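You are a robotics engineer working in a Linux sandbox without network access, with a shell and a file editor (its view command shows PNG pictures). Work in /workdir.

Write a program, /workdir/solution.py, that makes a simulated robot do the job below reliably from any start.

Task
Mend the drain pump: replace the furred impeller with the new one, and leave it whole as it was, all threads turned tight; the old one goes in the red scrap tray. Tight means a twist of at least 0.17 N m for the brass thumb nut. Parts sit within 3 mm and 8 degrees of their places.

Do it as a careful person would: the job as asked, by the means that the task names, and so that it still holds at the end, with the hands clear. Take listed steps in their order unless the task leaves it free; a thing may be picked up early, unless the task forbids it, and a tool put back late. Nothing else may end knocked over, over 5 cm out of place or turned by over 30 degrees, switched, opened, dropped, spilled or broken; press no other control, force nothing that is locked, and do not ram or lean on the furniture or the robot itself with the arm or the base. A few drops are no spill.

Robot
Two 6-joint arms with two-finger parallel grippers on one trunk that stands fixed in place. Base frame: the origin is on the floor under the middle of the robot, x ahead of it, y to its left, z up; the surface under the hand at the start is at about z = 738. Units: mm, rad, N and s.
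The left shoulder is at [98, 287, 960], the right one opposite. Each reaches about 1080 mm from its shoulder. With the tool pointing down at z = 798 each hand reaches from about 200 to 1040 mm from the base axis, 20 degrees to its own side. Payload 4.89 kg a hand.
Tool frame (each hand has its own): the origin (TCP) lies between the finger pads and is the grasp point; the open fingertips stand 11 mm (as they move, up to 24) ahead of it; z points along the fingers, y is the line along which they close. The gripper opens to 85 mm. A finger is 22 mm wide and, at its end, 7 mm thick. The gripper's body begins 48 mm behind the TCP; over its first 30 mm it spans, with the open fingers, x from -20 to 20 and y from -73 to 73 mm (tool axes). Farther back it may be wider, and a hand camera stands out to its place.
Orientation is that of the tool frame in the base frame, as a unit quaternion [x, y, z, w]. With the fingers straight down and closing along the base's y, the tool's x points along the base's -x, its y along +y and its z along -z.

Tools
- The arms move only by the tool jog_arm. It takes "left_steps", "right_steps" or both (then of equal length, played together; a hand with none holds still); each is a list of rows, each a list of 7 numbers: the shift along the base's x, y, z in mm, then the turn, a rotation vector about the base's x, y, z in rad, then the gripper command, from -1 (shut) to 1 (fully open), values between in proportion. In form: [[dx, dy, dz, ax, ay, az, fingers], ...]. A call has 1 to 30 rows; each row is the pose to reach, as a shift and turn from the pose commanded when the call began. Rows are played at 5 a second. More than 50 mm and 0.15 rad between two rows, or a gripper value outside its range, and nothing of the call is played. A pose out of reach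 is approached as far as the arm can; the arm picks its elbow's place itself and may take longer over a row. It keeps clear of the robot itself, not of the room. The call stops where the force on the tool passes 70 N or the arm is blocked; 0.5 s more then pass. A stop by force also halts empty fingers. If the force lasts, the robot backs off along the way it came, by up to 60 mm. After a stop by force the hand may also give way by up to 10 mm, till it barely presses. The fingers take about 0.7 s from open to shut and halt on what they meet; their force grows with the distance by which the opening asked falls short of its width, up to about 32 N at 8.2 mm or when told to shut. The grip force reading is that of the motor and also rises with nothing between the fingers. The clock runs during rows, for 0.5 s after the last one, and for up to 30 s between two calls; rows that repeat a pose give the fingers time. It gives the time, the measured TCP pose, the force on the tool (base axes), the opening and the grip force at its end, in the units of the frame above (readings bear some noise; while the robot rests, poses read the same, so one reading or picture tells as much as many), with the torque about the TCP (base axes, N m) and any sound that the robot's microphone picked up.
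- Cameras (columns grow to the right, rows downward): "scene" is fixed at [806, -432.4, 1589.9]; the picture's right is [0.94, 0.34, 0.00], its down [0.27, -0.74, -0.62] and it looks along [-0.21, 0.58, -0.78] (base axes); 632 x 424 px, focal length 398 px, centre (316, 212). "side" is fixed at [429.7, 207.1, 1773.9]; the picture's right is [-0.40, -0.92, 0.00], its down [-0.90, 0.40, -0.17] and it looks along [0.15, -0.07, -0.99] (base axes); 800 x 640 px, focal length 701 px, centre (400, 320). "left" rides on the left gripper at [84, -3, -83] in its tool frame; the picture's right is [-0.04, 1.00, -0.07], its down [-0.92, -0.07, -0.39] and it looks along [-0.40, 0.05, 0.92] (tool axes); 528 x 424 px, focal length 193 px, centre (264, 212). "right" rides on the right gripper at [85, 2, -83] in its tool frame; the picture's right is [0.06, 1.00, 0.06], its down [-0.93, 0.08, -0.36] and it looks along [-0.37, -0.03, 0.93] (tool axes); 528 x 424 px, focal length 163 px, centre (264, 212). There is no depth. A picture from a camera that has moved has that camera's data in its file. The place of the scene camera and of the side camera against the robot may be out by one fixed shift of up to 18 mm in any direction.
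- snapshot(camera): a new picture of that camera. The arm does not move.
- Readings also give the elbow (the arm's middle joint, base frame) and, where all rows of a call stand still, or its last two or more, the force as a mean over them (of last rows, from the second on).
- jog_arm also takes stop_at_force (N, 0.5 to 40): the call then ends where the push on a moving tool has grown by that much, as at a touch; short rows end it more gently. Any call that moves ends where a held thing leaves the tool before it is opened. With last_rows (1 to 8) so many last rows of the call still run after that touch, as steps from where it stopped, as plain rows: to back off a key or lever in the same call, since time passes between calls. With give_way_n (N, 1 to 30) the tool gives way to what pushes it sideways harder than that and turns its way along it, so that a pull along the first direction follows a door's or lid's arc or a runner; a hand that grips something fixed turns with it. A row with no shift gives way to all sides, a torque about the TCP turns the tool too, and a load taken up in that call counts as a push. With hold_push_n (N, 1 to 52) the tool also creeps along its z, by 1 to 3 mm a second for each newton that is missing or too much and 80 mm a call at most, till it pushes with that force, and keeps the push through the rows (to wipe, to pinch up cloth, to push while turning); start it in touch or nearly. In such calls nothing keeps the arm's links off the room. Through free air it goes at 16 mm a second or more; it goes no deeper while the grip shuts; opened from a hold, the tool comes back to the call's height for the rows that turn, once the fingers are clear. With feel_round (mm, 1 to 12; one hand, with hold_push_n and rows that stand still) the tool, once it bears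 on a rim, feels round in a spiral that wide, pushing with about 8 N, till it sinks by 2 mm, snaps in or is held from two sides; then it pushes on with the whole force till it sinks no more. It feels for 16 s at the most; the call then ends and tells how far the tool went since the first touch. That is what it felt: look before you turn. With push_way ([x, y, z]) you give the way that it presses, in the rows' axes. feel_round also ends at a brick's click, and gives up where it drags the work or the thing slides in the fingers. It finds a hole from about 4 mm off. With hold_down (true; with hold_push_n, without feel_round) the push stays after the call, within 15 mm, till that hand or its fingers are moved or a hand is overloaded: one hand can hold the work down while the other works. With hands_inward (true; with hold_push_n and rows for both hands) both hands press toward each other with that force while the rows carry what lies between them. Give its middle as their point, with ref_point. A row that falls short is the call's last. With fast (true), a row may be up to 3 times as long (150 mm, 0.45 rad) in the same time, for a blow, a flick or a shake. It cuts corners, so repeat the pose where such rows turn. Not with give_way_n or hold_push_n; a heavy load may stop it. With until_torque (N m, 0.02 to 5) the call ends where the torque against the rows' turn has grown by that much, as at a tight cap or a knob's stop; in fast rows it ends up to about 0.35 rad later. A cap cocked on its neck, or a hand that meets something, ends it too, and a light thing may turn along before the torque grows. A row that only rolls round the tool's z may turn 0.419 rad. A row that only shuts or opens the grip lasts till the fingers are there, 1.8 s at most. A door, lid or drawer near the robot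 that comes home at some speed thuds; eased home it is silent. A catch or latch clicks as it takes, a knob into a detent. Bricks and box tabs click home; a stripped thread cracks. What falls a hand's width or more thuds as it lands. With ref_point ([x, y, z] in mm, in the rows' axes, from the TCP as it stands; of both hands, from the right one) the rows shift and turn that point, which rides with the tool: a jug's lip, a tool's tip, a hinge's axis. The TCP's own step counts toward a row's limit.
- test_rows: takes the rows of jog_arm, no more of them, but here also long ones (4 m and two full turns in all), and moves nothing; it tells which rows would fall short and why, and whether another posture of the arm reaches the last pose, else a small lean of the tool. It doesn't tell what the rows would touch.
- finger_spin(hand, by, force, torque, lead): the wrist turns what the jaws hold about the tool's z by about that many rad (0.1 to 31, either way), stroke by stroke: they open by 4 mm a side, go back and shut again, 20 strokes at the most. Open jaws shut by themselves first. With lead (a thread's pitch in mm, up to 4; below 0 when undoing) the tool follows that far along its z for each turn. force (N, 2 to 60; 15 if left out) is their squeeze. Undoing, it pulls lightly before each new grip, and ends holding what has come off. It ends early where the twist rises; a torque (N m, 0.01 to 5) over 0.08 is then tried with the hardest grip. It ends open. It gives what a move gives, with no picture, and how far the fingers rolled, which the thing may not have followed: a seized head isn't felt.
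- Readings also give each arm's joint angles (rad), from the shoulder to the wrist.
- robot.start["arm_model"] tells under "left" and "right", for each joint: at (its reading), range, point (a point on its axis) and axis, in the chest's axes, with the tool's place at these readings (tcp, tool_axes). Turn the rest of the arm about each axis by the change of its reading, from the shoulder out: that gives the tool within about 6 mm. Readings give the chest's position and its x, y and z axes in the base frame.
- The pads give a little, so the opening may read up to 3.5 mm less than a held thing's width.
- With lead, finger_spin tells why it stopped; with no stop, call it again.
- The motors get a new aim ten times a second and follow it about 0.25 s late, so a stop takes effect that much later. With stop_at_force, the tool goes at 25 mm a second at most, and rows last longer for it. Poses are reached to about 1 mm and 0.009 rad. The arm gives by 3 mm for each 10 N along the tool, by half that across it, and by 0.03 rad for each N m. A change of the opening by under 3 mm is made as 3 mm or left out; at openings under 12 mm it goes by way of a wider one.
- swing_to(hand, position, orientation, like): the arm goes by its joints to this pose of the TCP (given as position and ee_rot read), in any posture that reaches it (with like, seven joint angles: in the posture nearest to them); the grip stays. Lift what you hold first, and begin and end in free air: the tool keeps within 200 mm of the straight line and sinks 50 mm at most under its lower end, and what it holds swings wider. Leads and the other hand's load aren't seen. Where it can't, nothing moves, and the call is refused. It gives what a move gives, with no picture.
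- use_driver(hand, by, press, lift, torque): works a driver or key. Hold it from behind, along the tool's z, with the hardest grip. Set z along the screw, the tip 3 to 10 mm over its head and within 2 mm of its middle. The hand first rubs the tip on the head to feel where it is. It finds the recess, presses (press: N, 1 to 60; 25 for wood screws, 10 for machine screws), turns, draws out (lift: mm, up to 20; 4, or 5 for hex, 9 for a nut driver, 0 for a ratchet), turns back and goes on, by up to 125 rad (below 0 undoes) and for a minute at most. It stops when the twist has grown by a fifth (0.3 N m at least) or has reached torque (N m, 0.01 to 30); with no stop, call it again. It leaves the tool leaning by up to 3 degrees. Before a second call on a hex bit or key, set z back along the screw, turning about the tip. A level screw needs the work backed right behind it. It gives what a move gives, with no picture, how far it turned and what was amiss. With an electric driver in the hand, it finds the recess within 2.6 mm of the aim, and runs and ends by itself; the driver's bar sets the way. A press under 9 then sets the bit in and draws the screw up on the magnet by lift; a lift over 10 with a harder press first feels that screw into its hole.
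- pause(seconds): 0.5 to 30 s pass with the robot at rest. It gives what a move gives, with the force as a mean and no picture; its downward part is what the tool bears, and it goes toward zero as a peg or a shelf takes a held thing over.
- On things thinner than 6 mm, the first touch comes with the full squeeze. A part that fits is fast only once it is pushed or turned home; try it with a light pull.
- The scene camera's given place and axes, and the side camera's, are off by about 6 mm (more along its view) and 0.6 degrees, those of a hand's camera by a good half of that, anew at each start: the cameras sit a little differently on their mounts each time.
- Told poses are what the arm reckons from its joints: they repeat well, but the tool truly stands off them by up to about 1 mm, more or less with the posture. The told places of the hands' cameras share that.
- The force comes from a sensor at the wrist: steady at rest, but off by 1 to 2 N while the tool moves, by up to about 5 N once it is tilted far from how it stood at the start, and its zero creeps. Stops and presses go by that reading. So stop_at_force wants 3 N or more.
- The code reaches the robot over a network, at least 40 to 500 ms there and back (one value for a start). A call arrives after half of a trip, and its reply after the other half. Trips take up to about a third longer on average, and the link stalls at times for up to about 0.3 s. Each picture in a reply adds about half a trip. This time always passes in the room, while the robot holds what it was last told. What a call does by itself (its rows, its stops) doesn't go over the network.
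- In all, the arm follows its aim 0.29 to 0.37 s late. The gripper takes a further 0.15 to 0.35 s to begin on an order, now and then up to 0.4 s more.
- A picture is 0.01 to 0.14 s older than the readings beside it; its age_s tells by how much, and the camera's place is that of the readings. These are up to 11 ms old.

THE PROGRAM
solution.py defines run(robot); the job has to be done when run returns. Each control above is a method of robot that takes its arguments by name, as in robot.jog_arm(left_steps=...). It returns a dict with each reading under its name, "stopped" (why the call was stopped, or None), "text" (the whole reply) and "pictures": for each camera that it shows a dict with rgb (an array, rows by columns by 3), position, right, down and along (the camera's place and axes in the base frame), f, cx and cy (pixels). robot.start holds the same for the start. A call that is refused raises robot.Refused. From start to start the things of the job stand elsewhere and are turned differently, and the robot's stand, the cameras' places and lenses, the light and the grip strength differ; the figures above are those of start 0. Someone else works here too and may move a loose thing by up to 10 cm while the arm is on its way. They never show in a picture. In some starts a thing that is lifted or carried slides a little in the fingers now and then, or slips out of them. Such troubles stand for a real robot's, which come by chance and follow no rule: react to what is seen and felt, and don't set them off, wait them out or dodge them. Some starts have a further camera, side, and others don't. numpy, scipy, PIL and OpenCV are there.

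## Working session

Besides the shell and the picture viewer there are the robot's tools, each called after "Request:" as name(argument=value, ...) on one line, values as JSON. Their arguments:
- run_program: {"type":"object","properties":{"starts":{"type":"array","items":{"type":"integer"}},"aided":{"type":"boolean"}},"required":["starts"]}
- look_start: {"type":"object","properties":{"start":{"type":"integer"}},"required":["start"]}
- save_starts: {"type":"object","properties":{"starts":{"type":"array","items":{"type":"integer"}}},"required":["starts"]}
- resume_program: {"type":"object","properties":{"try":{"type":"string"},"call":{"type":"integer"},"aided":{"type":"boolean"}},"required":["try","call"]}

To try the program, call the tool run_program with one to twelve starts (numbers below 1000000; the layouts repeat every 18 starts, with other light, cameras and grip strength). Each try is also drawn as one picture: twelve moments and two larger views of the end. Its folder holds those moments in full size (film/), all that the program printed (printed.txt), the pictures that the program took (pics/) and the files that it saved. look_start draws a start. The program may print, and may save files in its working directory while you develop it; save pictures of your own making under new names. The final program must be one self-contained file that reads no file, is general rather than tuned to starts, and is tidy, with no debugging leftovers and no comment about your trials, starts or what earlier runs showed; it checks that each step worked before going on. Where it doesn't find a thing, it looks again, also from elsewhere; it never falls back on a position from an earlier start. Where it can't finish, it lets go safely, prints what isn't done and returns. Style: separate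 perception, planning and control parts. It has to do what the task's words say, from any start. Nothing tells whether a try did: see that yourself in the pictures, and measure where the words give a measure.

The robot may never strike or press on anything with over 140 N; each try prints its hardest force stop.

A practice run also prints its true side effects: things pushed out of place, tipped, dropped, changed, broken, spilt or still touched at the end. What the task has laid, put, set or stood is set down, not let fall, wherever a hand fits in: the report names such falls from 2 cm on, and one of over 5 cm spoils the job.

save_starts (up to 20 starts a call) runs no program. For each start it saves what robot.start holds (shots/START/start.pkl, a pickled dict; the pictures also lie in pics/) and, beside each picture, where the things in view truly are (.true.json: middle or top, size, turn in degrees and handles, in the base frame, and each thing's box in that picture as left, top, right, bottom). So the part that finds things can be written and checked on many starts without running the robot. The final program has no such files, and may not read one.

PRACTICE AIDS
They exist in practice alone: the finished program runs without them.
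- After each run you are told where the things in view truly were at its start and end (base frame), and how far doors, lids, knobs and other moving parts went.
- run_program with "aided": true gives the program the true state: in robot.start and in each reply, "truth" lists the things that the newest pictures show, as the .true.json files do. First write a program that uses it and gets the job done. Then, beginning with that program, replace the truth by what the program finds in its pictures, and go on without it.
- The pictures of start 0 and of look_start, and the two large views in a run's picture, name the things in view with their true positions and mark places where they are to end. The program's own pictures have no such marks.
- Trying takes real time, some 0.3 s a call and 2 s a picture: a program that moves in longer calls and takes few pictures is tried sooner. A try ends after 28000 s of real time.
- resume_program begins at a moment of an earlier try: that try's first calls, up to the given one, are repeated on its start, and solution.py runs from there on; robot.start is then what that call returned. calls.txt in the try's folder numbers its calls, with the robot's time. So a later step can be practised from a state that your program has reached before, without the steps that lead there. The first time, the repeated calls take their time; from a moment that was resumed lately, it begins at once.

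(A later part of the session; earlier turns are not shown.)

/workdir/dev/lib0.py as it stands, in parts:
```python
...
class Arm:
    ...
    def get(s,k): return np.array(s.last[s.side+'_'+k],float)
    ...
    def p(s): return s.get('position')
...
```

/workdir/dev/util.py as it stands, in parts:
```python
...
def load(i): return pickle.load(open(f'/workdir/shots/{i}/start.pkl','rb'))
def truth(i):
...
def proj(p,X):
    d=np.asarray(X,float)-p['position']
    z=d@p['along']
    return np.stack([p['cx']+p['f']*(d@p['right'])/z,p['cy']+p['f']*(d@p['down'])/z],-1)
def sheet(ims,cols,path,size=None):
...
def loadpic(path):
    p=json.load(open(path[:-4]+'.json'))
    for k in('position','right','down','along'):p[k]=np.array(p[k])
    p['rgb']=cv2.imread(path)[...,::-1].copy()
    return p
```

View /workdir/dev/a.png

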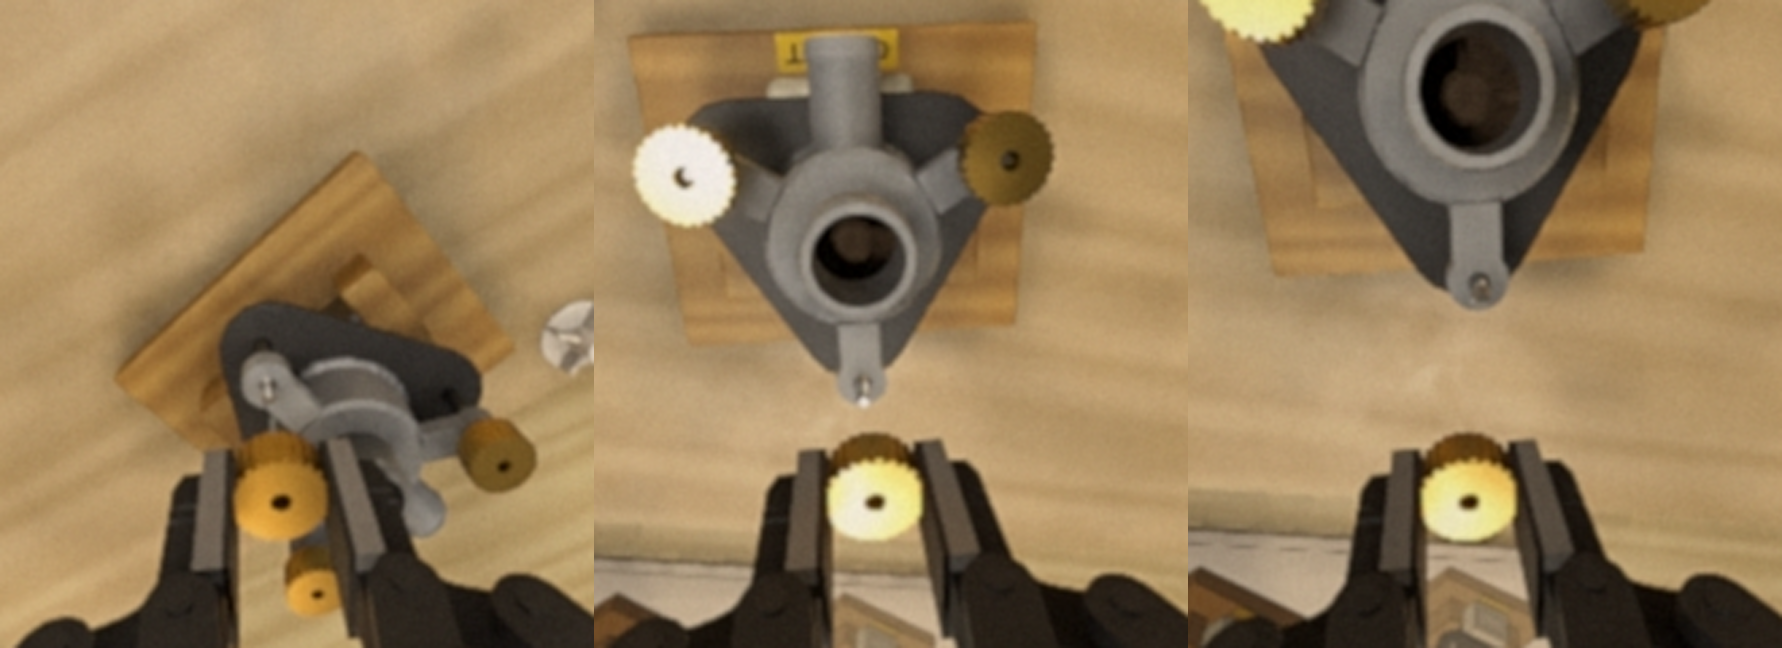

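Request:
save_starts(starts=[24,42,60,78,96,114,22,40,58,27,45,63,18,36,34,52,1001,2002,30003,400004])

```text
shots/24: start.pkl, pics/000_scene.true.json, pics/000_right.true.json, pics/000_left.true.json, pics/000_side.true.json
shots/42: start.pkl, pics/000_scene.true.json, pics/000_right.true.json, pics/000_left.true.json, pics/000_side.true.json
shots/60: start.pkl, pics/000_scene.true.json, pics/000_right.true.json, pics/000_left.true.json, pics/000_side.true.json
shots/78: start.pkl, pics/000_scene.true.json, pics/000_right.true.json, pics/000_left.true.json, pics/000_side.true.json
shots/96: start.pkl, pics/000_scene.true.json, pics/000_right.true.json, pics/000_left.true.json, pics/000_side.true.json
shots/114: start.pkl, pics/000_scene.true.json, pics/000_right.true.json, pics/000_left.true.json, pics/000_side.true.json
shots/22: start.pkl, pics/000_scene.true.json, pics/000_right.true.json, pics/000_left.true.json, pics/000_side.true.json
shots/40: start.pkl, pics/000_scene.true.json, pics/000_right.true.json, pics/000_left.true.json, pics/000_side.true.json
shots/58: start.pkl, pics/000_scene.true.json, pics/000_right.true.json, pics/000_left.true.json, pics/000_side.true.json
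shots/27: start.pkl, pics/000_scene.true.json, pics/000_right.true.json, pics/000_left.true.json, pics/000_side.true.json
shots/45: start.pkl, pics/000_scene.true.json, pics/000_right.true.json, pics/000_left.true.json, pics/000_side.true.json
shots/63: start.pkl, pics/000_scene.true.json, pics/000_right.true.json, pics/000_left.true.json, pics/000_side.true.json
shots/18: start.pkl, pics/000_scene.true.json, pics/000_right.true.json, pics/000_left.true.json, pics/000_side.true.json
shots/36: start.pkl, pics/000_scene.true.json, pics/000_right.true.json, pics/000_left.true.json, pics/000_side.true.json
shots/34: start.pkl, pics/000_scene.true.json, pics/000_right.true.json, pics/000_left.true.json, pics/000_side.true.json
shots/52: start.pkl, pics/000_scene.true.json, pics/000_right.true.json, pics/000_left.true.json, pics/000_side.true.json
shots/1001: start.pkl, pics/000_scene.true.json, pics/000_right.true.json, pics/000_left.true.json, pics/000_side.true.json
shots/2002: start.pkl, pics/000_scene.true.json, pics/000_right.true.json, pics/000_left.true.json, pics/000_side.true.json
shots/30003: start.pkl, pics/000_scene.true.json, pics/000_right.true.json, pics/000_left.true.json, pics/000_side.true.json
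shots/400004: start.pkl, pics/000_scene.true.json, pics/000_right.true.json, pics/000_left.true.json, pics/000_side.true.json
```

```bash
cd /workdir/dev && python3 -c "
from util import *
for i in [6,24, 42, 60, 78, 96, 114, 4,22, 40, 58, 9,27, 45, 63, 0,18, 36, 16,34, 52, 1001, 2002, 30003, 400004]:
    s=load(i);T=truth(i)
    m=T['pump motor'][0];n=T.get('new impeller',[{}])[0];t=T['red scrap tray'][0];b=T.get('drain pump work board',[{}])[0]
    far=max(np.hypot(x['centre'][0]-60,x['centre'][1]-420) for x in T['brass thumb nut'])
    print(i,i%18,'side' in s['pictures'],'motor',m['centre'][:2],m['yaw'],m['size'][0],m['foot_top_z'][0],'| new',n.get('centre'),n.get('tilt'),'| tray',t['centre'][:2],'far %.0f'%far,s['chest position'][2],s['arm_model']['left']['point'][0])
"
```

```text
6 6 True motor [879.0, 88.0] -118.0 169.0 750.0 | new [712.0, 62.0, 763.0] 0 | tray [844.0, -174.0] far 934 959.9 [60.0, 420.0, 0.0]Traceback (most recent call last):
  File "<string>", line 5, in <module>
    m=T['pump motor'][0];n=T.get('new impeller',[{}])[0];t=T['red scrap tray'][0];b=T.get('drain pump work board',[{}])[0]
                                                           ~^^^^^^^^^^^^^^^^^^
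KeyError: 'red scrap tray'
```

```bash
cd /workdir/dev && python3 -c "
from util import *
for i in [24, 42, 60, 78, 96, 114, 4,22, 40, 58, 9,27, 45, 63, 0,18, 36, 16,34, 52, 1001, 2002, 30003, 400004]:
    s=load(i);T=truth(i)
    m=T['pump motor'][0];n=T.get('new impeller',[{}])[0];t=T['drain scrap'][0]
    far=max(np.hypot(x['centre'][0]-60,x['centre'][1]-420) for x in T['brass thumb nut'])
    print(i,i%18,'side' in s['pictures'],'motor',m['centre'][:2],m['yaw'],m['size'][0],m['foot_top_z'][0],'| new',n.get('centre'),n.get('tilt'),'| tray',t['top'][:2],'far %.0f'%far,s['chest position'][2],[k for k in T if 'tray' in k])
sheet([load(i)['pictures']['scene']['rgb'] for i in [24,42,60,78,96,114]],3,'a.png')
"
```

```text
24 6 True motor [879.0, 87.0] -118.0 169.0 750.0 | new [712.0, 62.0, 763.0] 0 | tray [844.0, -174.0] far 934 959.9 []
42 6 True motor [879.0, 88.0] -118.0 169.0 750.0 | new [712.0, 62.0, 763.0] 0 | tray [844.0, -174.0] far 934 960.1 ['red scrap tray']
60 6 True motor [879.0, 88.0] -118.0 169.0 750.0 | new [712.0, 62.0, 763.0] 0 | tray [844.0, -174.0] far 934 960.1 ['red scrap tray']
78 6 True motor [879.0, 88.0] -118.0 169.0 750.0 | new [712.0, 62.0, 763.0] 0 | tray [844.0, -174.0] far 934 959.9 ['red scrap tray']
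96 6 True motor [879.0, 88.0] -118.0 169.0 750.0 | new [712.0, 62.0, 763.0] 0 | tray [844.0, -174.0] far 934 959.9 ['red scrap tray']
114 6 True motor [879.0, 87.0] -118.0 169.0 750.0 | new [712.0, 62.0, 763.0] 0 | tray [844.0, -174.0] far 934 959.9 ['red scrap tray']
4 4 True motor [748.0, -5.0] -97.0 169.0 743.0 | new [571.0, 44.0, 752.0] 28 | tray [680.0, -172.0] far 854 960.0 ['red scrap tray']
22 4 True motor [748.0, -5.0] -97.0 169.0 743.0 | new [571.0, 44.0, 752.0] 28 | tray [680.0, -171.0] far 854 960.1 ['red scrap tray']
40 4 True motor [748.0, -5.0] -97.0 169.0 743.0 | new [571.0, 44.0, 752.0] 28 | tray [680.0, -172.0] far 854 960.0 ['red scrap tray']
58 4 True motor [748.0, -5.0] -97.0 169.0 743.0 | new [571.0, 44.0, 752.0] 28 | tray [680.0, -172.0] far 854 960.0 ['red scrap tray']
9 9 True motor [769.0, 114.0] -111.0 161.0 758.0 | new [620.0, -5.0, 766.0] 32 | tray [818.0, -132.0] far 820 960.1 ['red scrap tray']
27 9 True motor [769.0, 114.0] -111.0 161.0 758.0 | new [620.0, -5.0, 766.0] 32 | tray [818.0, -132.0] far 820 960.0 ['red scrap tray']
45 9 True motor [769.0, 114.0] -111.0 161.0 758.0 | new [620.0, -5.0, 766.0] 32 | tray [818.0, -132.0] far 820 960.0 ['red scrap tray']
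63 9 True motor [769.0, 114.0] -111.0 161.0 758.0 | new [620.0, -5.0, 766.0] 32 | tray [818.0, -132.0] far 820 959.9 ['red scrap tray']
0 0 True motor [647.0, 312.0] -79.0 158.0 749.0 | new [577.0, 187.0, 761.0] 0 | tray [674.0, -146.0] far 640 959.8 ['red scrap tray']
18 0 True motor [647.0, 312.0] -79.0 158.0 749.0 | new [577.0, 187.0, 761.0] 0 | tray [674.0, -147.0] far 640 960.0 ['red scrap tray']
36 0 True motor [647.0, 312.0] -79.0 158.0 749.0 | new [577.0, 187.0, 761.0] 0 | tray [674.0, -147.0] far 640 960.1 ['red scrap tray']
16 16 True motor [820.0, 144.0] -49.0 159.0 750.0 | new [642.0, 137.0, 762.0] 0 | tray [697.0, -166.0] far 834 959.9 ['red scrap tray']
34 16 True motor [820.0, 144.0] -49.0 159.0 750.0 | new [642.0, 137.0, 762.0] 0 | tray [697.0, -166.0] far 834 960.3 ['red scrap tray']
52 16 True motor [820.0, 144.0] -49.0 159.0 750.0 | new [642.0, 137.0, 762.0] 0 | tray [697.0, -166.0] far 834 960.0 ['red scrap tray']
1001 11 True motor [722.0, 300.0] -62.0 169.0 758.0 | new [575.0, 195.0, 771.0] 0 | tray [691.0, -32.0] far 713 960.0 ['red scrap tray']
2002 4 True motor [748.0, -5.0] -97.0 169.0 743.0 | new [571.0, 44.0, 752.0] 28 | tray [680.0, -172.0] far 854 960.1 ['red scrap tray']
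30003 15 True motor [657.0, 285.0] -62.0 160.0 761.0 | new [658.0, 28.0, 773.0] 0 | tray [767.0, -81.0] far 648 960.1 ['red scrap tray']
400004 8 True motor [751.0, 113.0] -104.0 164.0 747.0 | new [751.0, -26.0, 759.0] 0 | tray [795.0, -160.0] far 804 959.9 ['red scrap tray']
```

View /workdir/dev/a.png

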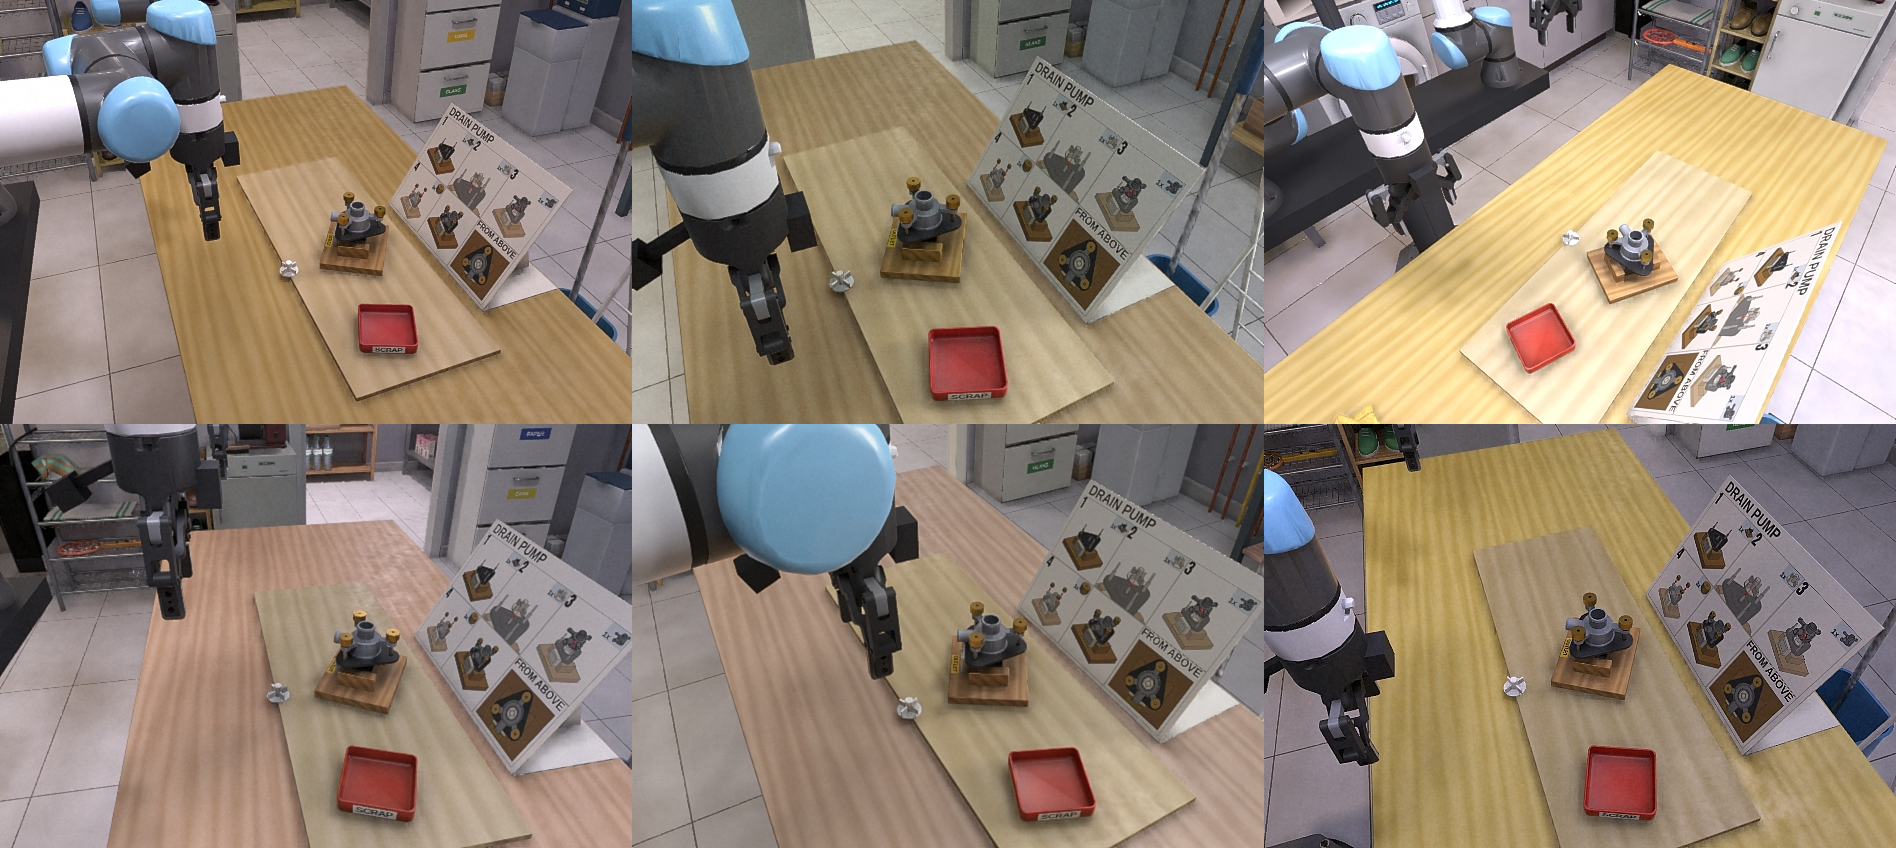

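```bash
cd /workdir/dev; python3 -c "
from util import *
ims=[]
def crop(p,X,w=30,n=400):
    u,v=proj(p,X);d=(np.array(X)-p['position'])@p['along'];k=n/(2*w*p['f']/d)
    M=np.array([[k,0,n/2-k*u],[0,k,n/2-k*v]]);return cv2.warpAffine(p['rgb'],M,(n,n),flags=cv2.INTER_CUBIC)
for f in ['009','015','021','027']:
    ims.append(crop(loadpic(f'/workdir/runs/002_start0/pics/{f}_left.png'),[577,187,761],34))
for i in [1,4,9,17]:
    ims.append(crop(load(i)['pictures']['scene'],truth(i)['new impeller'][0]['centre'],45))
sheet(ims,4,'a.png')"
cat >> util.py <<'E'
def crop(p,X,w=30,n=400,im=None):
    u,v=proj(p,X);d=(np.array(X)-p['position'])@p['along'];k=n/(2*w*p['f']/d)
    M=np.array([[k,0,n/2-k*u],[0,k,n/2-k*v]]);return cv2.warpAffine(p['rgb'] if im is None else im,M,(n,n),flags=cv2.INTER_CUBIC)
E
```

```text
(no output)
```

View /workdir/dev/a.png

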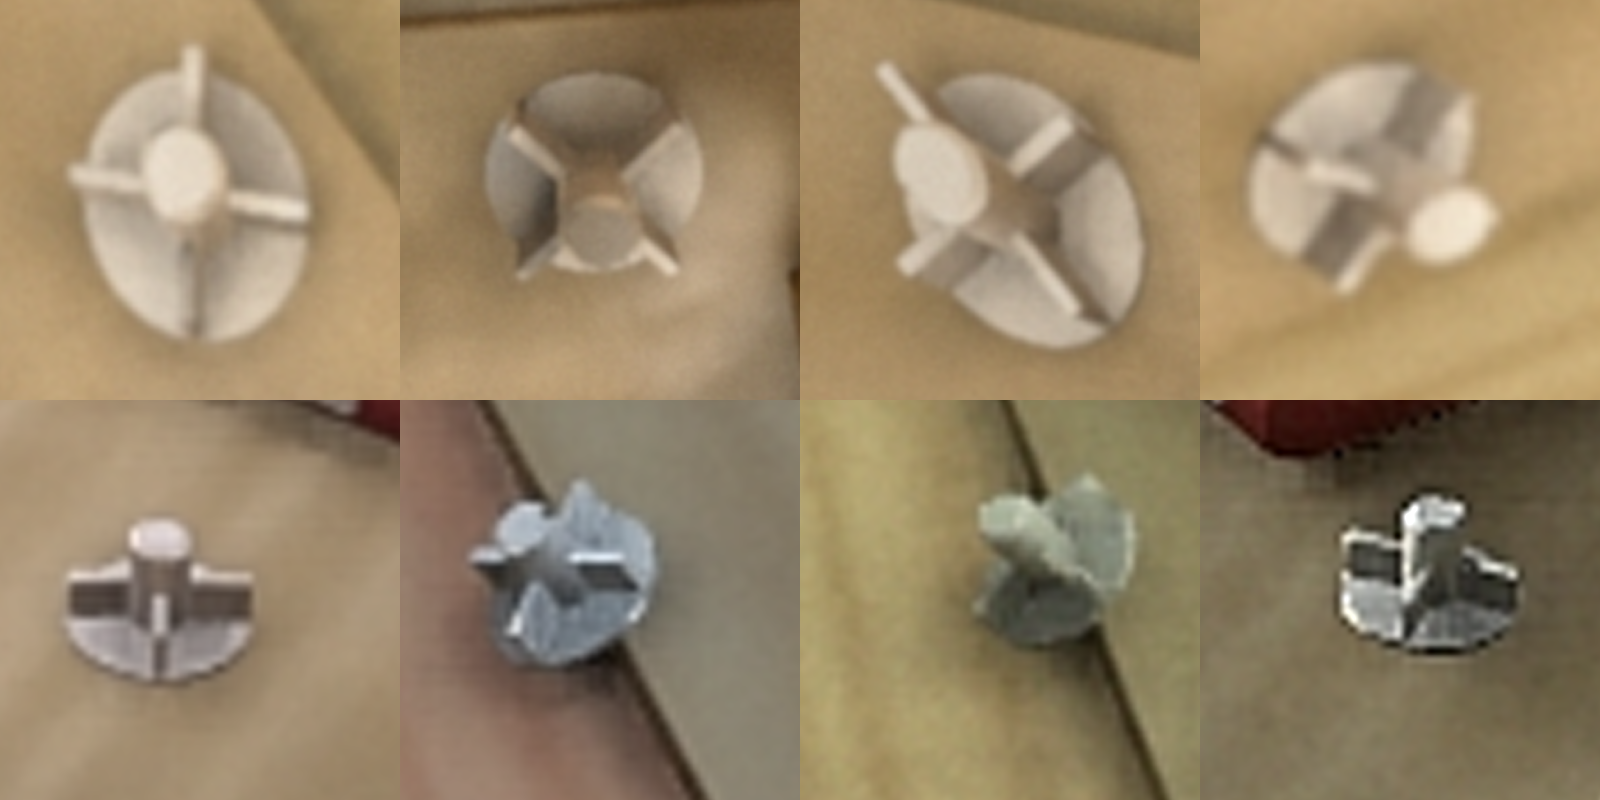

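```bash
cd /workdir && cat > dev/lib1.py <<'E'
import numpy as np, pickle, json, time
from scipy.spatial.transform import Rotation as Rot
DOWN=np.diag([-1.,1.,-1.]);Z=np.array([0,0,1.])
def down(yaw): return Rot.from_euler('z',yaw).as_matrix()@DOWN
def G(o): return float(np.clip(o/42.5-1,-1,1))
class Arm:
    def __init__(s,robot,side):
        s.r=robot;s.side=side;s.last=robot.start;s.grip=1.0
        if s.side+'_position' not in s.last: s.last=robot.pause(seconds=0.5)
        s.cp=s.p;s.cR=s.R;s.n=0
        s.grip=-1 if s.get('finger_force')>10 else G(s.get('opening'))
    def get(s,k): return np.array(s.last[s.side+'_'+k],float)
    @property
    def p(s): return s.get('position')
    @property
    def R(s): return Rot.from_quat(s.get('ee_rot')).as_matrix()
    @property
    def wrist(s): return s.get('joint angles')[6]*(1 if s.side=='left' else -1)
    def show(s,tag):
        t=[l for l in s.last['text'].split('\n') if not l.startswith(('left','right','chest','clock','truth'))]
        yaw=np.degrees(np.arctan2(-s.R[1,0],-s.R[0,0]))
        print(f"{tag}: t={s.last['clock']} p={s.p} e={(s.p-s.cp).round(1)} yaw={yaw:.1f} er={(1000*Rot.from_matrix(s.R@s.cR.T).as_rotvec()).round().astype(int)} F={s.get('contact_force')} T={s.get('torque')} o={s.get('opening')} g={s.get('finger_force')}",*[x[:300] for x in t])
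    def jog(s,rows,**k):
        s.last=s.r.jog_arm(**{s.side+'_steps':[[float(x) for x in r] for r in rows]},**k)
        s.grip=rows[-1][6]
        if s.last['stopped'] or 'hold_push_n' in k or 'give_way_n' in k: s.cp=s.p;s.cR=s.R
        else: s.cp=s.cp+rows[-1][:3];s.cR=Rot.from_rotvec(rows[-1][3:6]).as_matrix()@s.cR
        return s.last
    def move(s,p=None,R=None,opening=None,step=40,hold=0,**k):
        if opening is not None: s.grip=G(opening)
        d=np.zeros(3) if p is None else np.asarray(p,float)-s.cp
        w=np.zeros(3) if R is None else Rot.from_matrix(R@s.cR.T).as_rotvec()
        n=max(1,int(np.ceil(max(np.linalg.norm(d)/step,np.linalg.norm(w)/0.14))))
        rows=[[*(d*i/n),*(w*i/n),s.grip] for i in range(1,n+1)]
        rows+= [rows[-1]]*hold
        if len(rows)>30:
            s.jog(rows[:30],**k)
            if s.last['stopped']: return s.last
            return s.move(p,R,None,step,hold,**k)
        return s.jog(rows,**k)
    def roll(s,by,d=(0,0,0),**k):
        n=int(np.ceil(abs(by)/0.41));d=np.array(d,float)
        return s.jog([[*(d*i/n),0,0,by*i/n,s.grip] for i in range(1,n+1)],**k)
    def snap(s,tag,cam=None):
        r=s.r.snapshot(camera=cam or s.side);s.n+=1
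        p=dict(r['pictures'][cam or s.side]);p.update(tp=s.p,tR=s.R,opening=s.get('opening'),truth=r.get('truth'),tag=tag,cam=cam or s.side)
        pickle.dump(p,open(f'v_{s.side[0]}{s.n:03d}_{tag}.pkl','wb'))
        return r
def things(rep,name): return [t for t in (rep['truth']['things'] if isinstance(rep['truth'],dict) else rep['truth']) if t['name']==name]
def brief(r,*names):
    for n in names:
        print('   ',n,[(t['centre'],t['yaw'],t['tilt'],t['foot_top_z']) for t in things(r,n)])
E
cat > dev/e3.py <<'E'
def run(robot):
    t0=time.time()
    m=things(robot.start,'pump motor')[0]; c=np.array(m['centre']);k=m['size'][0]/158;zb=m['foot_top_z'][0]
    a=Arm(robot,'left' if c[1]>0 else 'right')
    yaw0=np.radians(m['yaw']+90)
    nuts=things(robot.start,'brass thumb nut')
    imp=things(robot.start,'new impeller')[0]
    top=zb+113.5*k
    def at(x,z): return np.array([x[0],x[1],z])
    def view(x,z,yaw,tag,off=25):
        a.move(at(x,z)+off*np.array([np.cos(yaw),np.sin(yaw),0]),down(yaw),hold=1);return a.snap(tag)
    n0=np.arctan2(c[1]-(420 if a.side=='left' else -420),c[0]-60)+(0.2 if a.side=='left' else -0.2)
    view(c,top+130,n0,'high')
    for y in(-1.5,0,1.5): view(c,top+35,n0+y,'cal');a.show('view')
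    i=np.array(imp['centre'])
    for y in(1,0,-1): view(i,top+30,n0+y,'imp',50)
    print('real',time.time()-t0)
    for j,nut in enumerate(nuts):
        n=np.array(nut['centre']);nt=nut['foot_top_z'][1]
        a.move(at(n,top+40),down(n0),opening=34,hold=1);a.show('above')
        a.move(at(n,nt+12),hold=1,stop_at_force=8);a.show('at');a.snap('atnut')
        for s in range(10):
            a.roll(-2.8-a.wrist,at(n,nt+12+0.7*s)-a.cp)
            a.move(opening=0);a.show(' grip')
            a.roll(5.6,[0,0,0.7]);a.show(' roll')
            a.move(a.cp+2.5*Z,hold=2);a.show(' pull')
            if a.get('contact_force')[2]>-2:break
            a.move(opening=34)
        a.move(at(n,top+50),stop_at_force=8);a.show('lift');brief(a.snap('heldnut'),'brass thumb nut','pump motor')
        q=c+[-50+50*j,140,0]
        a.move(at(q,top+50));a.roll(-a.wrist);a.move(at(q,zb+40));a.move(at(q,zb+20),stop_at_force=4,step=2);a.show('set')
        a.move(opening=40);a.move(at(q,top+40));brief(a.snap('parknut'),'brass thumb nut')
        print('real',time.time()-t0)
    for y in(-1,0,1): view(c,top+35,n0+y,'nonuts')
    ht=zb+117.5*k
    a.move(at(c,top+40),down(yaw0),opening=48);a.move(at(c,ht+8),stop_at_force=8);a.show('housing');a.snap('athousing')
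    a.move(opening=0);a.show('grip')
    for s in range(4): a.move(a.cp+3*Z,stop_at_force=30,hold=2);a.show('lift')
    a.move(at(c,ht+70),stop_at_force=20);a.show('lift');brief(a.snap('heldhousing'),'pump housing','pump motor');a.snap('sc','scene')
    q=c+[0,230,0]
    a.move(at(q,ht+70));a.move(at(q,zb+75));a.move(at(q,zb+45),stop_at_force=4,step=2);a.show('set');a.move(opening=50);a.move(at(q,top+40));brief(a.snap('parkhousing'),'pump housing')
    for y in(-1.3,0,1.3): view(c,top+25,n0+y,'open')
    it=zb+93*k
    a.move(at(c,top+30),down(yaw0),opening=26);a.move(at(c,it+5),stop_at_force=4,step=2);a.show('vanes');a.move(a.cp+2*Z,hold=1);a.show('up');a.snap('athub')
    a.move(opening=0);a.show('grip')
    for s in range(6): a.move(a.cp+3*Z,stop_at_force=40,hold=2);a.show('lift')
    a.move(at(c,top+60),stop_at_force=20);a.show('lift');brief(a.snap('heldold'),'furred impeller','pump motor');a.snap('sc','scene')
    q=c+[-130,140,0]
    a.move(at(q,top+60));a.move(at(q,zb+55));a.move(at(q,zb+15),stop_at_force=4,step=2);a.show('set');a.move(opening=60);a.move(at(q,top+40));a.snap('parkold')
    for y in(-1.3,0,1.3): view(c,top+22,n0+y,'shaft',30)
    view(c,top+22,yaw0,'shaft',100)
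    view(c,top-50,yaw0,'shaft',100)
    a.move(a.cp+120*Z)
    print('real',time.time()-t0)
E
cat dev/lib1.py dev/e3.py > solution.py
```

```text
(no output)
```

Request:
run_program(starts=[0,2,3], aided=true)

```text
start 0: the program ran to its end; ended at 388 s after 212 calls; force stops 1, the hardest at 111 N; side effects: none; picture: runs/005_start0/film.png
truly, at the start (base frame, mm): pump motor middle [647.0, 312.0, 803.0], turned -79.0 degrees; pump housing middle [647.0, 313.0, 841.0], turned -79.0 degrees; new impeller middle [577.0, 187.0, 761.0], turned -138.0 degrees; brass thumb nut middle [692.0, 322.0, 854.0], turned -141.0 degrees; brass thumb nut middle [616.0, 347.0, 854.0], turned -78.0 degrees; brass thumb nut middle [632.0, 268.0, 855.0], turned -176.0 degrees; furred impeller middle [647.0, 312.0, 830.0], turned -79.0 degrees; drain scrap top [674.0, -146.0, 753.0], turned -146.0 degrees; red scrap tray middle [674.0, -146.0, 762.0], turned -146.0 degrees
truly, at the end (base frame, mm): pump motor middle [512.0, 450.0, 799.0], turned -77.0 degrees; pump housing middle [646.0, 542.0, 774.0], turned -78.0 degrees; new impeller middle [577.0, 187.0, 761.0], turned -138.0 degrees; brass thumb nut middle [596.0, 451.0, 757.0], turned 155.0 degrees; brass thumb nut middle [647.0, 452.0, 757.0], turned 176.0 degrees; brass thumb nut middle [697.0, 452.0, 757.0], turned 166.0 degrees; furred impeller middle [509.0, 450.0, 827.0], turned -67.0 degrees; drain scrap top [674.0, -146.0, 753.0], turned -146.0 degrees; drain pump work board middle [702.0, 185.0, 743.0], turned -89.0 degrees; drain pump leaflet middle [988.0, 224.0, 870.0], turned -90.0 degrees; red scrap tray middle [674.0, -146.0, 762.0], turned -146.0 degrees
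-0.3  0.4 -0.1] yaw=10.9 er=[ 6  5 -2] F=[ 0.4  0.  -0.9] T=[ 0.02  0.05 -0.01] o=31.3 g=31.5
    pump housing [([646.0, 313.0, 903.0], -78.0, 0, [878.0, 928.0])]
    pump motor [([647.0, 312.0, 803.0], -78.0, 0, [749.0, 858.0])]
set: t=332.3 p=[646.9 542.3 808. ] e=[0. 0. 0.] yaw=10.9 er=[0 0 0] F=[0.1 0.1 1.2] T=[0.07 0.01 0.05] o=31.3 g=32.1 stopped in row 11 (left hand): the force on the tool changed by as much as was asked; the commanded pose now lies on the row's line, as far along as the tool got
    pump housing [([646.0, 542.0, 774.0], -78.0, 0, [749.0, 799.0])]
vanes: t=351.8 p=[647.3 311.9 854.5] e=[0. 0. 0.] yaw=10.8 er=[0 0 0] F=[ 0.3 -0.3  1.7] T=[0.06 0.09 0.04] o=26.0 g=0.2 stopped in row 21 (left hand): the force on the tool changed by as much as was asked; the commanded pose now lies on the row's line, as far along as the tool got
up: t=352.9 p=[647.5 312.  856.6] e=[0.2 0.1 0.1] yaw=10.8 er=[0 0 0] F=[ 0.4 -0.2  0. ] T=[0.04 0.06 0.03] o=26.0 g=0.0
grip: t=354.4 p=[647.5 312.  856.6] e=[0.2 0.1 0.1] yaw=10.8 er=[0 0 0] F=[ 0.1 -0.2  0.1] T=[0.05 0.04 0.04] o=12.8 g=31.5
lift: t=355.7 p=[647.5 312.  856.6] e=[ 0.2  0.1 -2.9] yaw=10.8 er=[0 0 0] F=[ 0.4 -0.5 -8.6] T=[0.05 0.04 0.04] o=12.8 g=31.6
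lift: t=357.1 p=[647.5 312.2 859.7] e=[ 0.2  0.3 -2.8] yaw=10.8 er=[ 0 -2  0] F=[ 0.4 -0.3 -9.2] T=[0.06 0.06 0.03] o=12.8 g=32.1
lift: t=358.4 p=[647.2 312.2 864.8] e=[-0.1  0.3 -0.7] yaw=10.8 er=[0 0 0] F=[ 0.3 -0.1 -9.7] T=[0.02 0.02 0.01] o=12.8 g=32.1
lift: t=359.7 p=[647.5 312.  867.9] e=[ 0.2  0.1 -0.6] yaw=10.8 er=[ 0 -2  0] F=[ 0.2  0.2 -9.7] T=[-0.01  0.    0.01] o=12.8 g=31.9
lift: t=361.1 p=[647.5 312.  871.1] e=[ 0.2  0.1 -0.4] yaw=10.8 er=[ 0 -2  0] F=[ 0.3 -0.1 -9.5] T=[0.05 0.05 0.01] o=12.8 g=32.4
lift: t=362.4 p=[647.1 312.3 874.1] e=[-0.2  0.4 -0.4] yaw=10.8 er=[0 0 0] F=[ 0.5  0.1 -9.5] T=[-0.01  0.09  0.02] o=12.8 g=31.6
lift: t=365.1 p=[646.5 312.  922.7] e=[-0.5  0.   0.2] yaw=10.8 er=[ 0 -2  0] F=[ 0.4  0.2 -9.2] T=[-0.03  0.05  0.  ] o=12.8 g=31.7
    furred impeller [([646.0, 312.0, 896.0], -78.0, 0, [884.0, 908.0])]
    pump motor [([646.0, 312.0, 869.0], -78.0, 0, [815.0, 924.0])]
set: t=369.5 p=[516.5 451.  858. ] e=[0. 0. 0.] yaw=10.8 er=[0 0 0] F=[-3.3 -2.2 -2.4] T=[-0.02  0.15  0.01] o=12.8 g=32.0 stops so far: 1, the hardest at 111 N stopped in row 3 (left hand): the force on the tool changed by as much as was asked; the commanded pose now lies on the row's line, as far along as the tool got
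real 589.3890054225922

start 2: the program ran to its end; ended at 431 s after 207 calls; force stops 0; side effects: none; picture: runs/005_start2/film.png
truly, at the start (base frame, mm): pump motor middle [702.0, -46.0, 815.0], turned -67.0 degrees; pump housing middle [702.0, -46.0, 853.0], turned -67.0 degrees; new impeller middle [598.0, -69.0, 772.0], turned -26.0 degrees; brass thumb nut middle [746.0, -28.0, 867.0], turned -131.0 degrees; brass thumb nut middle [664.0, -18.0, 867.0], turned -37.0 degrees; brass thumb nut middle [697.0, -93.0, 868.0], turned -31.0 degrees; furred impeller middle [702.0, -46.0, 842.0], turned -67.0 degrees; drain scrap top [618.0, -312.0, 764.0], turned 158.0 degrees; drain pump work board middle [702.0, 7.0, 754.0], turned -97.0 degrees; red scrap tray middle [618.0, -312.0, 773.0], turned 158.0 degrees
truly, at the end (base frame, mm): pump motor middle [702.0, -46.0, 815.0], turned -66.0 degrees; pump housing middle [719.0, 180.0, 785.0], turned -65.0 degrees; new impeller middle [598.0, -69.0, 772.0], turned -26.0 degrees; brass thumb nut middle [652.0, 94.0, 768.0], turned 164.0 degrees; brass thumb nut middle [702.0, 95.0, 768.0], turned -105.0 degrees; brass thumb nut middle [752.0, 94.0, 768.0], turned -56.0 degrees; furred impeller middle [702.0, -46.0, 842.0], turned -66.0 degrees; drain scrap top [618.0, -312.0, 764.0], turned 158.0 degrees; drain pump leaflet middle [980.0, -80.0, 881.0], turned -98.0 degrees; drain pump work board middle [702.0, 7.0, 754.0], turned -97.0 degrees; red scrap tray middle [618.0, -312.0, 773.0], turned 158.0 degrees
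-45.8 892.7] e=[ 0.1  0.2 -0.3] yaw=22.7 er=[ 0  0 -5] F=[ 0.  -0.1 -0.6] T=[ 0.05  0.01 -0.01] o=31.6 g=91.4
lift: t=354.3 p=[702.2 -45.6 895.7] e=[ 0.2  0.4 -0.3] yaw=22.7 er=[ 0  0 -5] F=[-0.3  0.2 -0.5] T=[-0.02 -0.02 -0.03] o=31.6 g=91.8
lift: t=355.9 p=[702.1 -45.7 898.6] e=[ 0.1  0.3 -0.4] yaw=22.7 er=[ 0  0 -5] F=[-0.6  0.  -0.6] T=[ 0.01 -0.08 -0.02] o=31.6 g=92.2
lift: t=358.9 p=[702.  -45.8 948.6] e=[ 0.   0.2 -0.4] yaw=22.7 er=[ 0  0 -5] F=[-0.2  0.3 -0.5] T=[ 0.    0.01 -0.03] o=31.6 g=92.0
    pump housing [([702.0, -45.0, 914.0], -65.0, 0, [889.0, 940.0])]
    pump motor [([702.0, -46.0, 815.0], -66.0, 0, [760.0, 870.0])]
set: t=364.6 p=[701.9 172.9 949. ] e=[-1.00e-01 -1.11e+01  1.44e+02] yaw=22.7 er=[ 0  0 -5] F=[-0.5 -0.3 -0.3] T=[ 0.07 -0.09 -0.02] o=31.6 g=91.8
    pump housing [([719.0, 180.0, 785.0], -65.0, 0, [760.0, 811.0])]
vanes: t=387.2 p=[702.4 -57.  893.1] e=[  0.4 -11.   33.9] yaw=22.8 er=[-2  0 -3] F=[-0.2 -0.4  0.5] T=[ 0.09 -0.01 -0.01] o=25.9 g=0.7
up: t=388.5 p=[702.3 -57.1 895.2] e=[  0.3 -11.1  34. ] yaw=22.8 er=[-2  0 -3] F=[ 0.1 -0.2  0. ] T=[ 0.05  0.04 -0.02] o=25.9 g=0.3
grip: t=390.8 p=[702.3 -57.1 895.1] e=[  0.3 -11.1  33.9] yaw=22.8 er=[-2  0 -3] F=[0.  0.  0.2] T=[ 0.02  0.02 -0.02] o=0.0 g=70.4
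lift: t=392.4 p=[702.4 -57.1 898. ] e=[  0.4 -11.1  33.8] yaw=22.8 er=[-2  0 -3] F=[-0.2 -0.2 -0.1] T=[ 0.05 -0.03 -0.03] o=0.0 g=70.8
lift: t=393.9 p=[702.3 -57.2 900.9] e=[  0.3 -11.2  33.7] yaw=22.8 er=[-2  0 -3] F=[-0.4  0.1 -0.2] T=[ 0.   -0.06 -0.02] o=0.0 g=70.5
lift: t=395.5 p=[702.3 -57.1 904.1] e=[  0.3 -11.1  33.9] yaw=22.8 er=[-2  0 -3] F=[-0.3 -0.1 -0.1] T=[ 0.02 -0.03 -0.02] o=0.0 g=70.2
lift: t=397.0 p=[702.3 -57.  907.1] e=[  0.3 -11.   33.9] yaw=22.8 er=[-2  0 -3] F=[ 0.1 -0.3 -0.5] T=[ 0.07  0.02 -0.02] o=0.0 g=70.8
lift: t=398.6 p=[702.5 -57.1 910.4] e=[  0.5 -11.1  34.2] yaw=22.8 er=[-2  0 -3] F=[-0.3 -0.3 -0.3] T=[ 0.05 -0.02 -0.03] o=0.0 g=70.1
lift: t=400.2 p=[702.4 -57.3 912.8] e=[  0.4 -11.3  33.6] yaw=22.8 er=[-2  0 -3] F=[-0.5 -0.2  0. ] T=[ 0.03 -0.06 -0.03] o=0.0 g=69.9
lift: t=403.4 p=[702.4 -57.2 969.2] e=[  0.4 -11.2  34.3] yaw=22.8 er=[-2  0 -3] F=[-0.4 -0.6  0. ] T=[ 0.12 -0.04 -0.02] o=0.0 g=70.5
    furred impeller [([702.0, -46.0, 842.0], -66.0, 0, [830.0, 854.0])]
    pump motor [([702.0, -46.0, 815.0], -66.0, 0, [760.0, 870.0])]
set: t=409.0 p=[575.7  81.1 941.7] e=[  3.7 -12.9 166.7] yaw=22.8 er=[17 48 -5] F=[12.5 -4.4  7.7] T=[0.62 1.74 0.03] o=0.0 g=69.8
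real 612.1647343635559

start 3: the program ran to its end; ended at 367 s after 197 calls; force stops 1, the hardest at 107 N; side effects: none; picture: runs/005_start3/film.png
truly, at the start (base frame, mm): pump motor middle [621.0, 129.0, 813.0], turned -111.0 degrees; pump housing middle [621.0, 129.0, 853.0], turned -111.0 degrees; new impeller middle [628.0, -12.0, 769.0], turned 112.0 degrees; brass thumb nut middle [666.0, 112.0, 866.0], turned -111.0 degrees; brass thumb nut middle [613.0, 177.0, 867.0], turned 20.0 degrees; brass thumb nut middle [583.0, 99.0, 868.0], turned 99.0 degrees; furred impeller middle [621.0, 129.0, 841.0], turned -111.0 degrees; drain scrap top [652.0, -152.0, 760.0], turned -48.0 degrees; drain pump work board middle [657.0, 173.0, 751.0], turned -85.0 degrees; red scrap tray middle [652.0, -152.0, 769.0], turned -48.0 degrees
truly, at the end (base frame, mm): pump motor middle [502.0, 269.0, 816.0], turned -108.0 degrees; pump housing middle [616.0, 364.0, 793.0], turned -92.0 degrees; new impeller middle [629.0, -12.0, 769.0], turned 112.0 degrees; brass thumb nut middle [590.0, 270.0, 766.0], turned -177.0 degrees; brass thumb nut middle [621.0, 270.0, 765.0], turned -1.0 degrees; brass thumb nut middle [671.0, 270.0, 765.0], turned 113.0 degrees; furred impeller middle [498.0, 269.0, 843.0], turned -109.0 degrees; drain scrap top [652.0, -152.0, 760.0], turned -48.0 degrees; drain pump work board middle [657.0, 173.0, 751.0], turned -85.0 degrees; drain pump leaflet middle [939.0, 151.0, 878.0], turned -87.0 degrees; red scrap tray middle [652.0, -152.0, 769.0], turned -48.0 degrees
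1] T=[ 0.   -0.06 -0.01] o=32.8 g=78.8
    pump housing [([621.0, 129.0, 915.0], -111.0, 0, [888.0, 941.0])]
    pump motor [([621.0, 130.0, 813.0], -111.0, 0, [756.0, 870.0])]
set: t=308.4 p=[621.2 358.7 817.8] e=[0. 0. 0.] yaw=-20.7 er=[0 0 0] F=[-0.5 -0.2  0.9] T=[-0.02 -0.08  0.02] o=32.8 g=79.0 stopped in row 9 (left hand): the force on the tool changed by as much as was asked; the commanded pose now lies on the row's line, as far along as the tool got
    pump housing [([621.0, 359.0, 783.0], -111.0, 0, [756.0, 809.0])]
vanes: t=328.7 p=[621.  128.9 866.2] e=[0. 0. 0.] yaw=-20.9 er=[0 0 0] F=[-0.3 -0.5  1.2] T=[ 0.05 -0.06  0.  ] o=26.4 g=0.1 stopped in row 22 (left hand): the force on the tool changed by as much as was asked; the commanded pose now lies on the row's line, as far along as the tool got
up: t=329.9 p=[619.9 129.  868.1] e=[-1.1  0.1 -0.1] yaw=-20.9 er=[0 2 0] F=[-0.3 -0.3 -0.3] T=[ 0.03 -0.05  0.  ] o=26.4 g=0.1
grip: t=331.7 p=[620.  129.2 868.1] e=[-1.   0.3 -0.1] yaw=-20.9 er=[2 2 0] F=[ 0.   1.1 -0.2] T=[ 0.03 -0.06 -0.01] o=13.7 g=79.0
lift: t=333.1 p=[619.9 129.3 868.1] e=[-1.1  0.4 -3.1] yaw=-20.8 er=[0 0 0] F=[-0.9  0.2 -8.9] T=[-0.04 -0.17  0.05] o=13.7 g=79.2
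lift: t=334.4 p=[620.2 129.2 870.9] e=[-0.8  0.3 -3.3] yaw=-20.9 er=[0 0 0] F=[ -0.5   0.  -10.7] T=[-0.02 -0.1  -0.02] o=13.7 g=79.2
lift: t=335.8 p=[620.5 129.3 877.1] e=[-0.5  0.4 -0.1] yaw=-20.9 er=[0 0 0] F=[ -0.5   0.8 -10.6] T=[-0.14 -0.1  -0.01] o=13.7 g=78.5
lift: t=337.2 p=[620.6 129.5 880. ] e=[-0.4  0.6 -0.2] yaw=-20.9 er=[0 0 0] F=[ -0.3   0.  -11.1] T=[-0.02 -0.07 -0.02] o=13.7 g=79.0
lift: t=338.6 p=[620.7 129.3 882.5] e=[-0.3  0.4 -0.7] yaw=-20.9 er=[0 0 0] F=[ -0.4  -0.1 -10.8] T=[ 0.01 -0.11 -0.01] o=13.7 g=79.1
lift: t=340.0 p=[620.7 129.2 885.7] e=[-0.3  0.3 -0.5] yaw=-20.9 er=[0 0 0] F=[ -0.6   0.  -10.8] T=[-0.02 -0.15 -0.02] o=13.7 g=78.3
lift: t=342.7 p=[620.5 129.1 934.8] e=[-0.5  0.1 -0.4] yaw=-20.9 er=[0 0 0] F=[ -0.5   0.  -10.9] T=[-0.03 -0.13  0.  ] o=13.7 g=78.1
    furred impeller [([622.0, 129.0, 908.0], -112.0, 2, [895.0, 922.0])]
    pump motor [([621.0, 130.0, 880.0], -112.0, 2, [820.0, 940.0])]
set: t=347.7 p=[495.3 268.8 869. ] e=[0. 0. 0.] yaw=-20.7 er=[0 0 0] F=[-0.7 -0.3 -7.6] T=[ 0.14 -0.13 -0.01] o=14.0 g=78.8 stops so far: 1, the hardest at 107 N stopped in row 3 (left hand): the force on the tool changed by as much as was asked; the commanded pose now lies on the row's line, as far along as the tool got
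real 560.1820702552795
```

```bash
ls /workdir/runs
```

```text
002_start0
003_start0
005_start0
005_start2
005_start3
```

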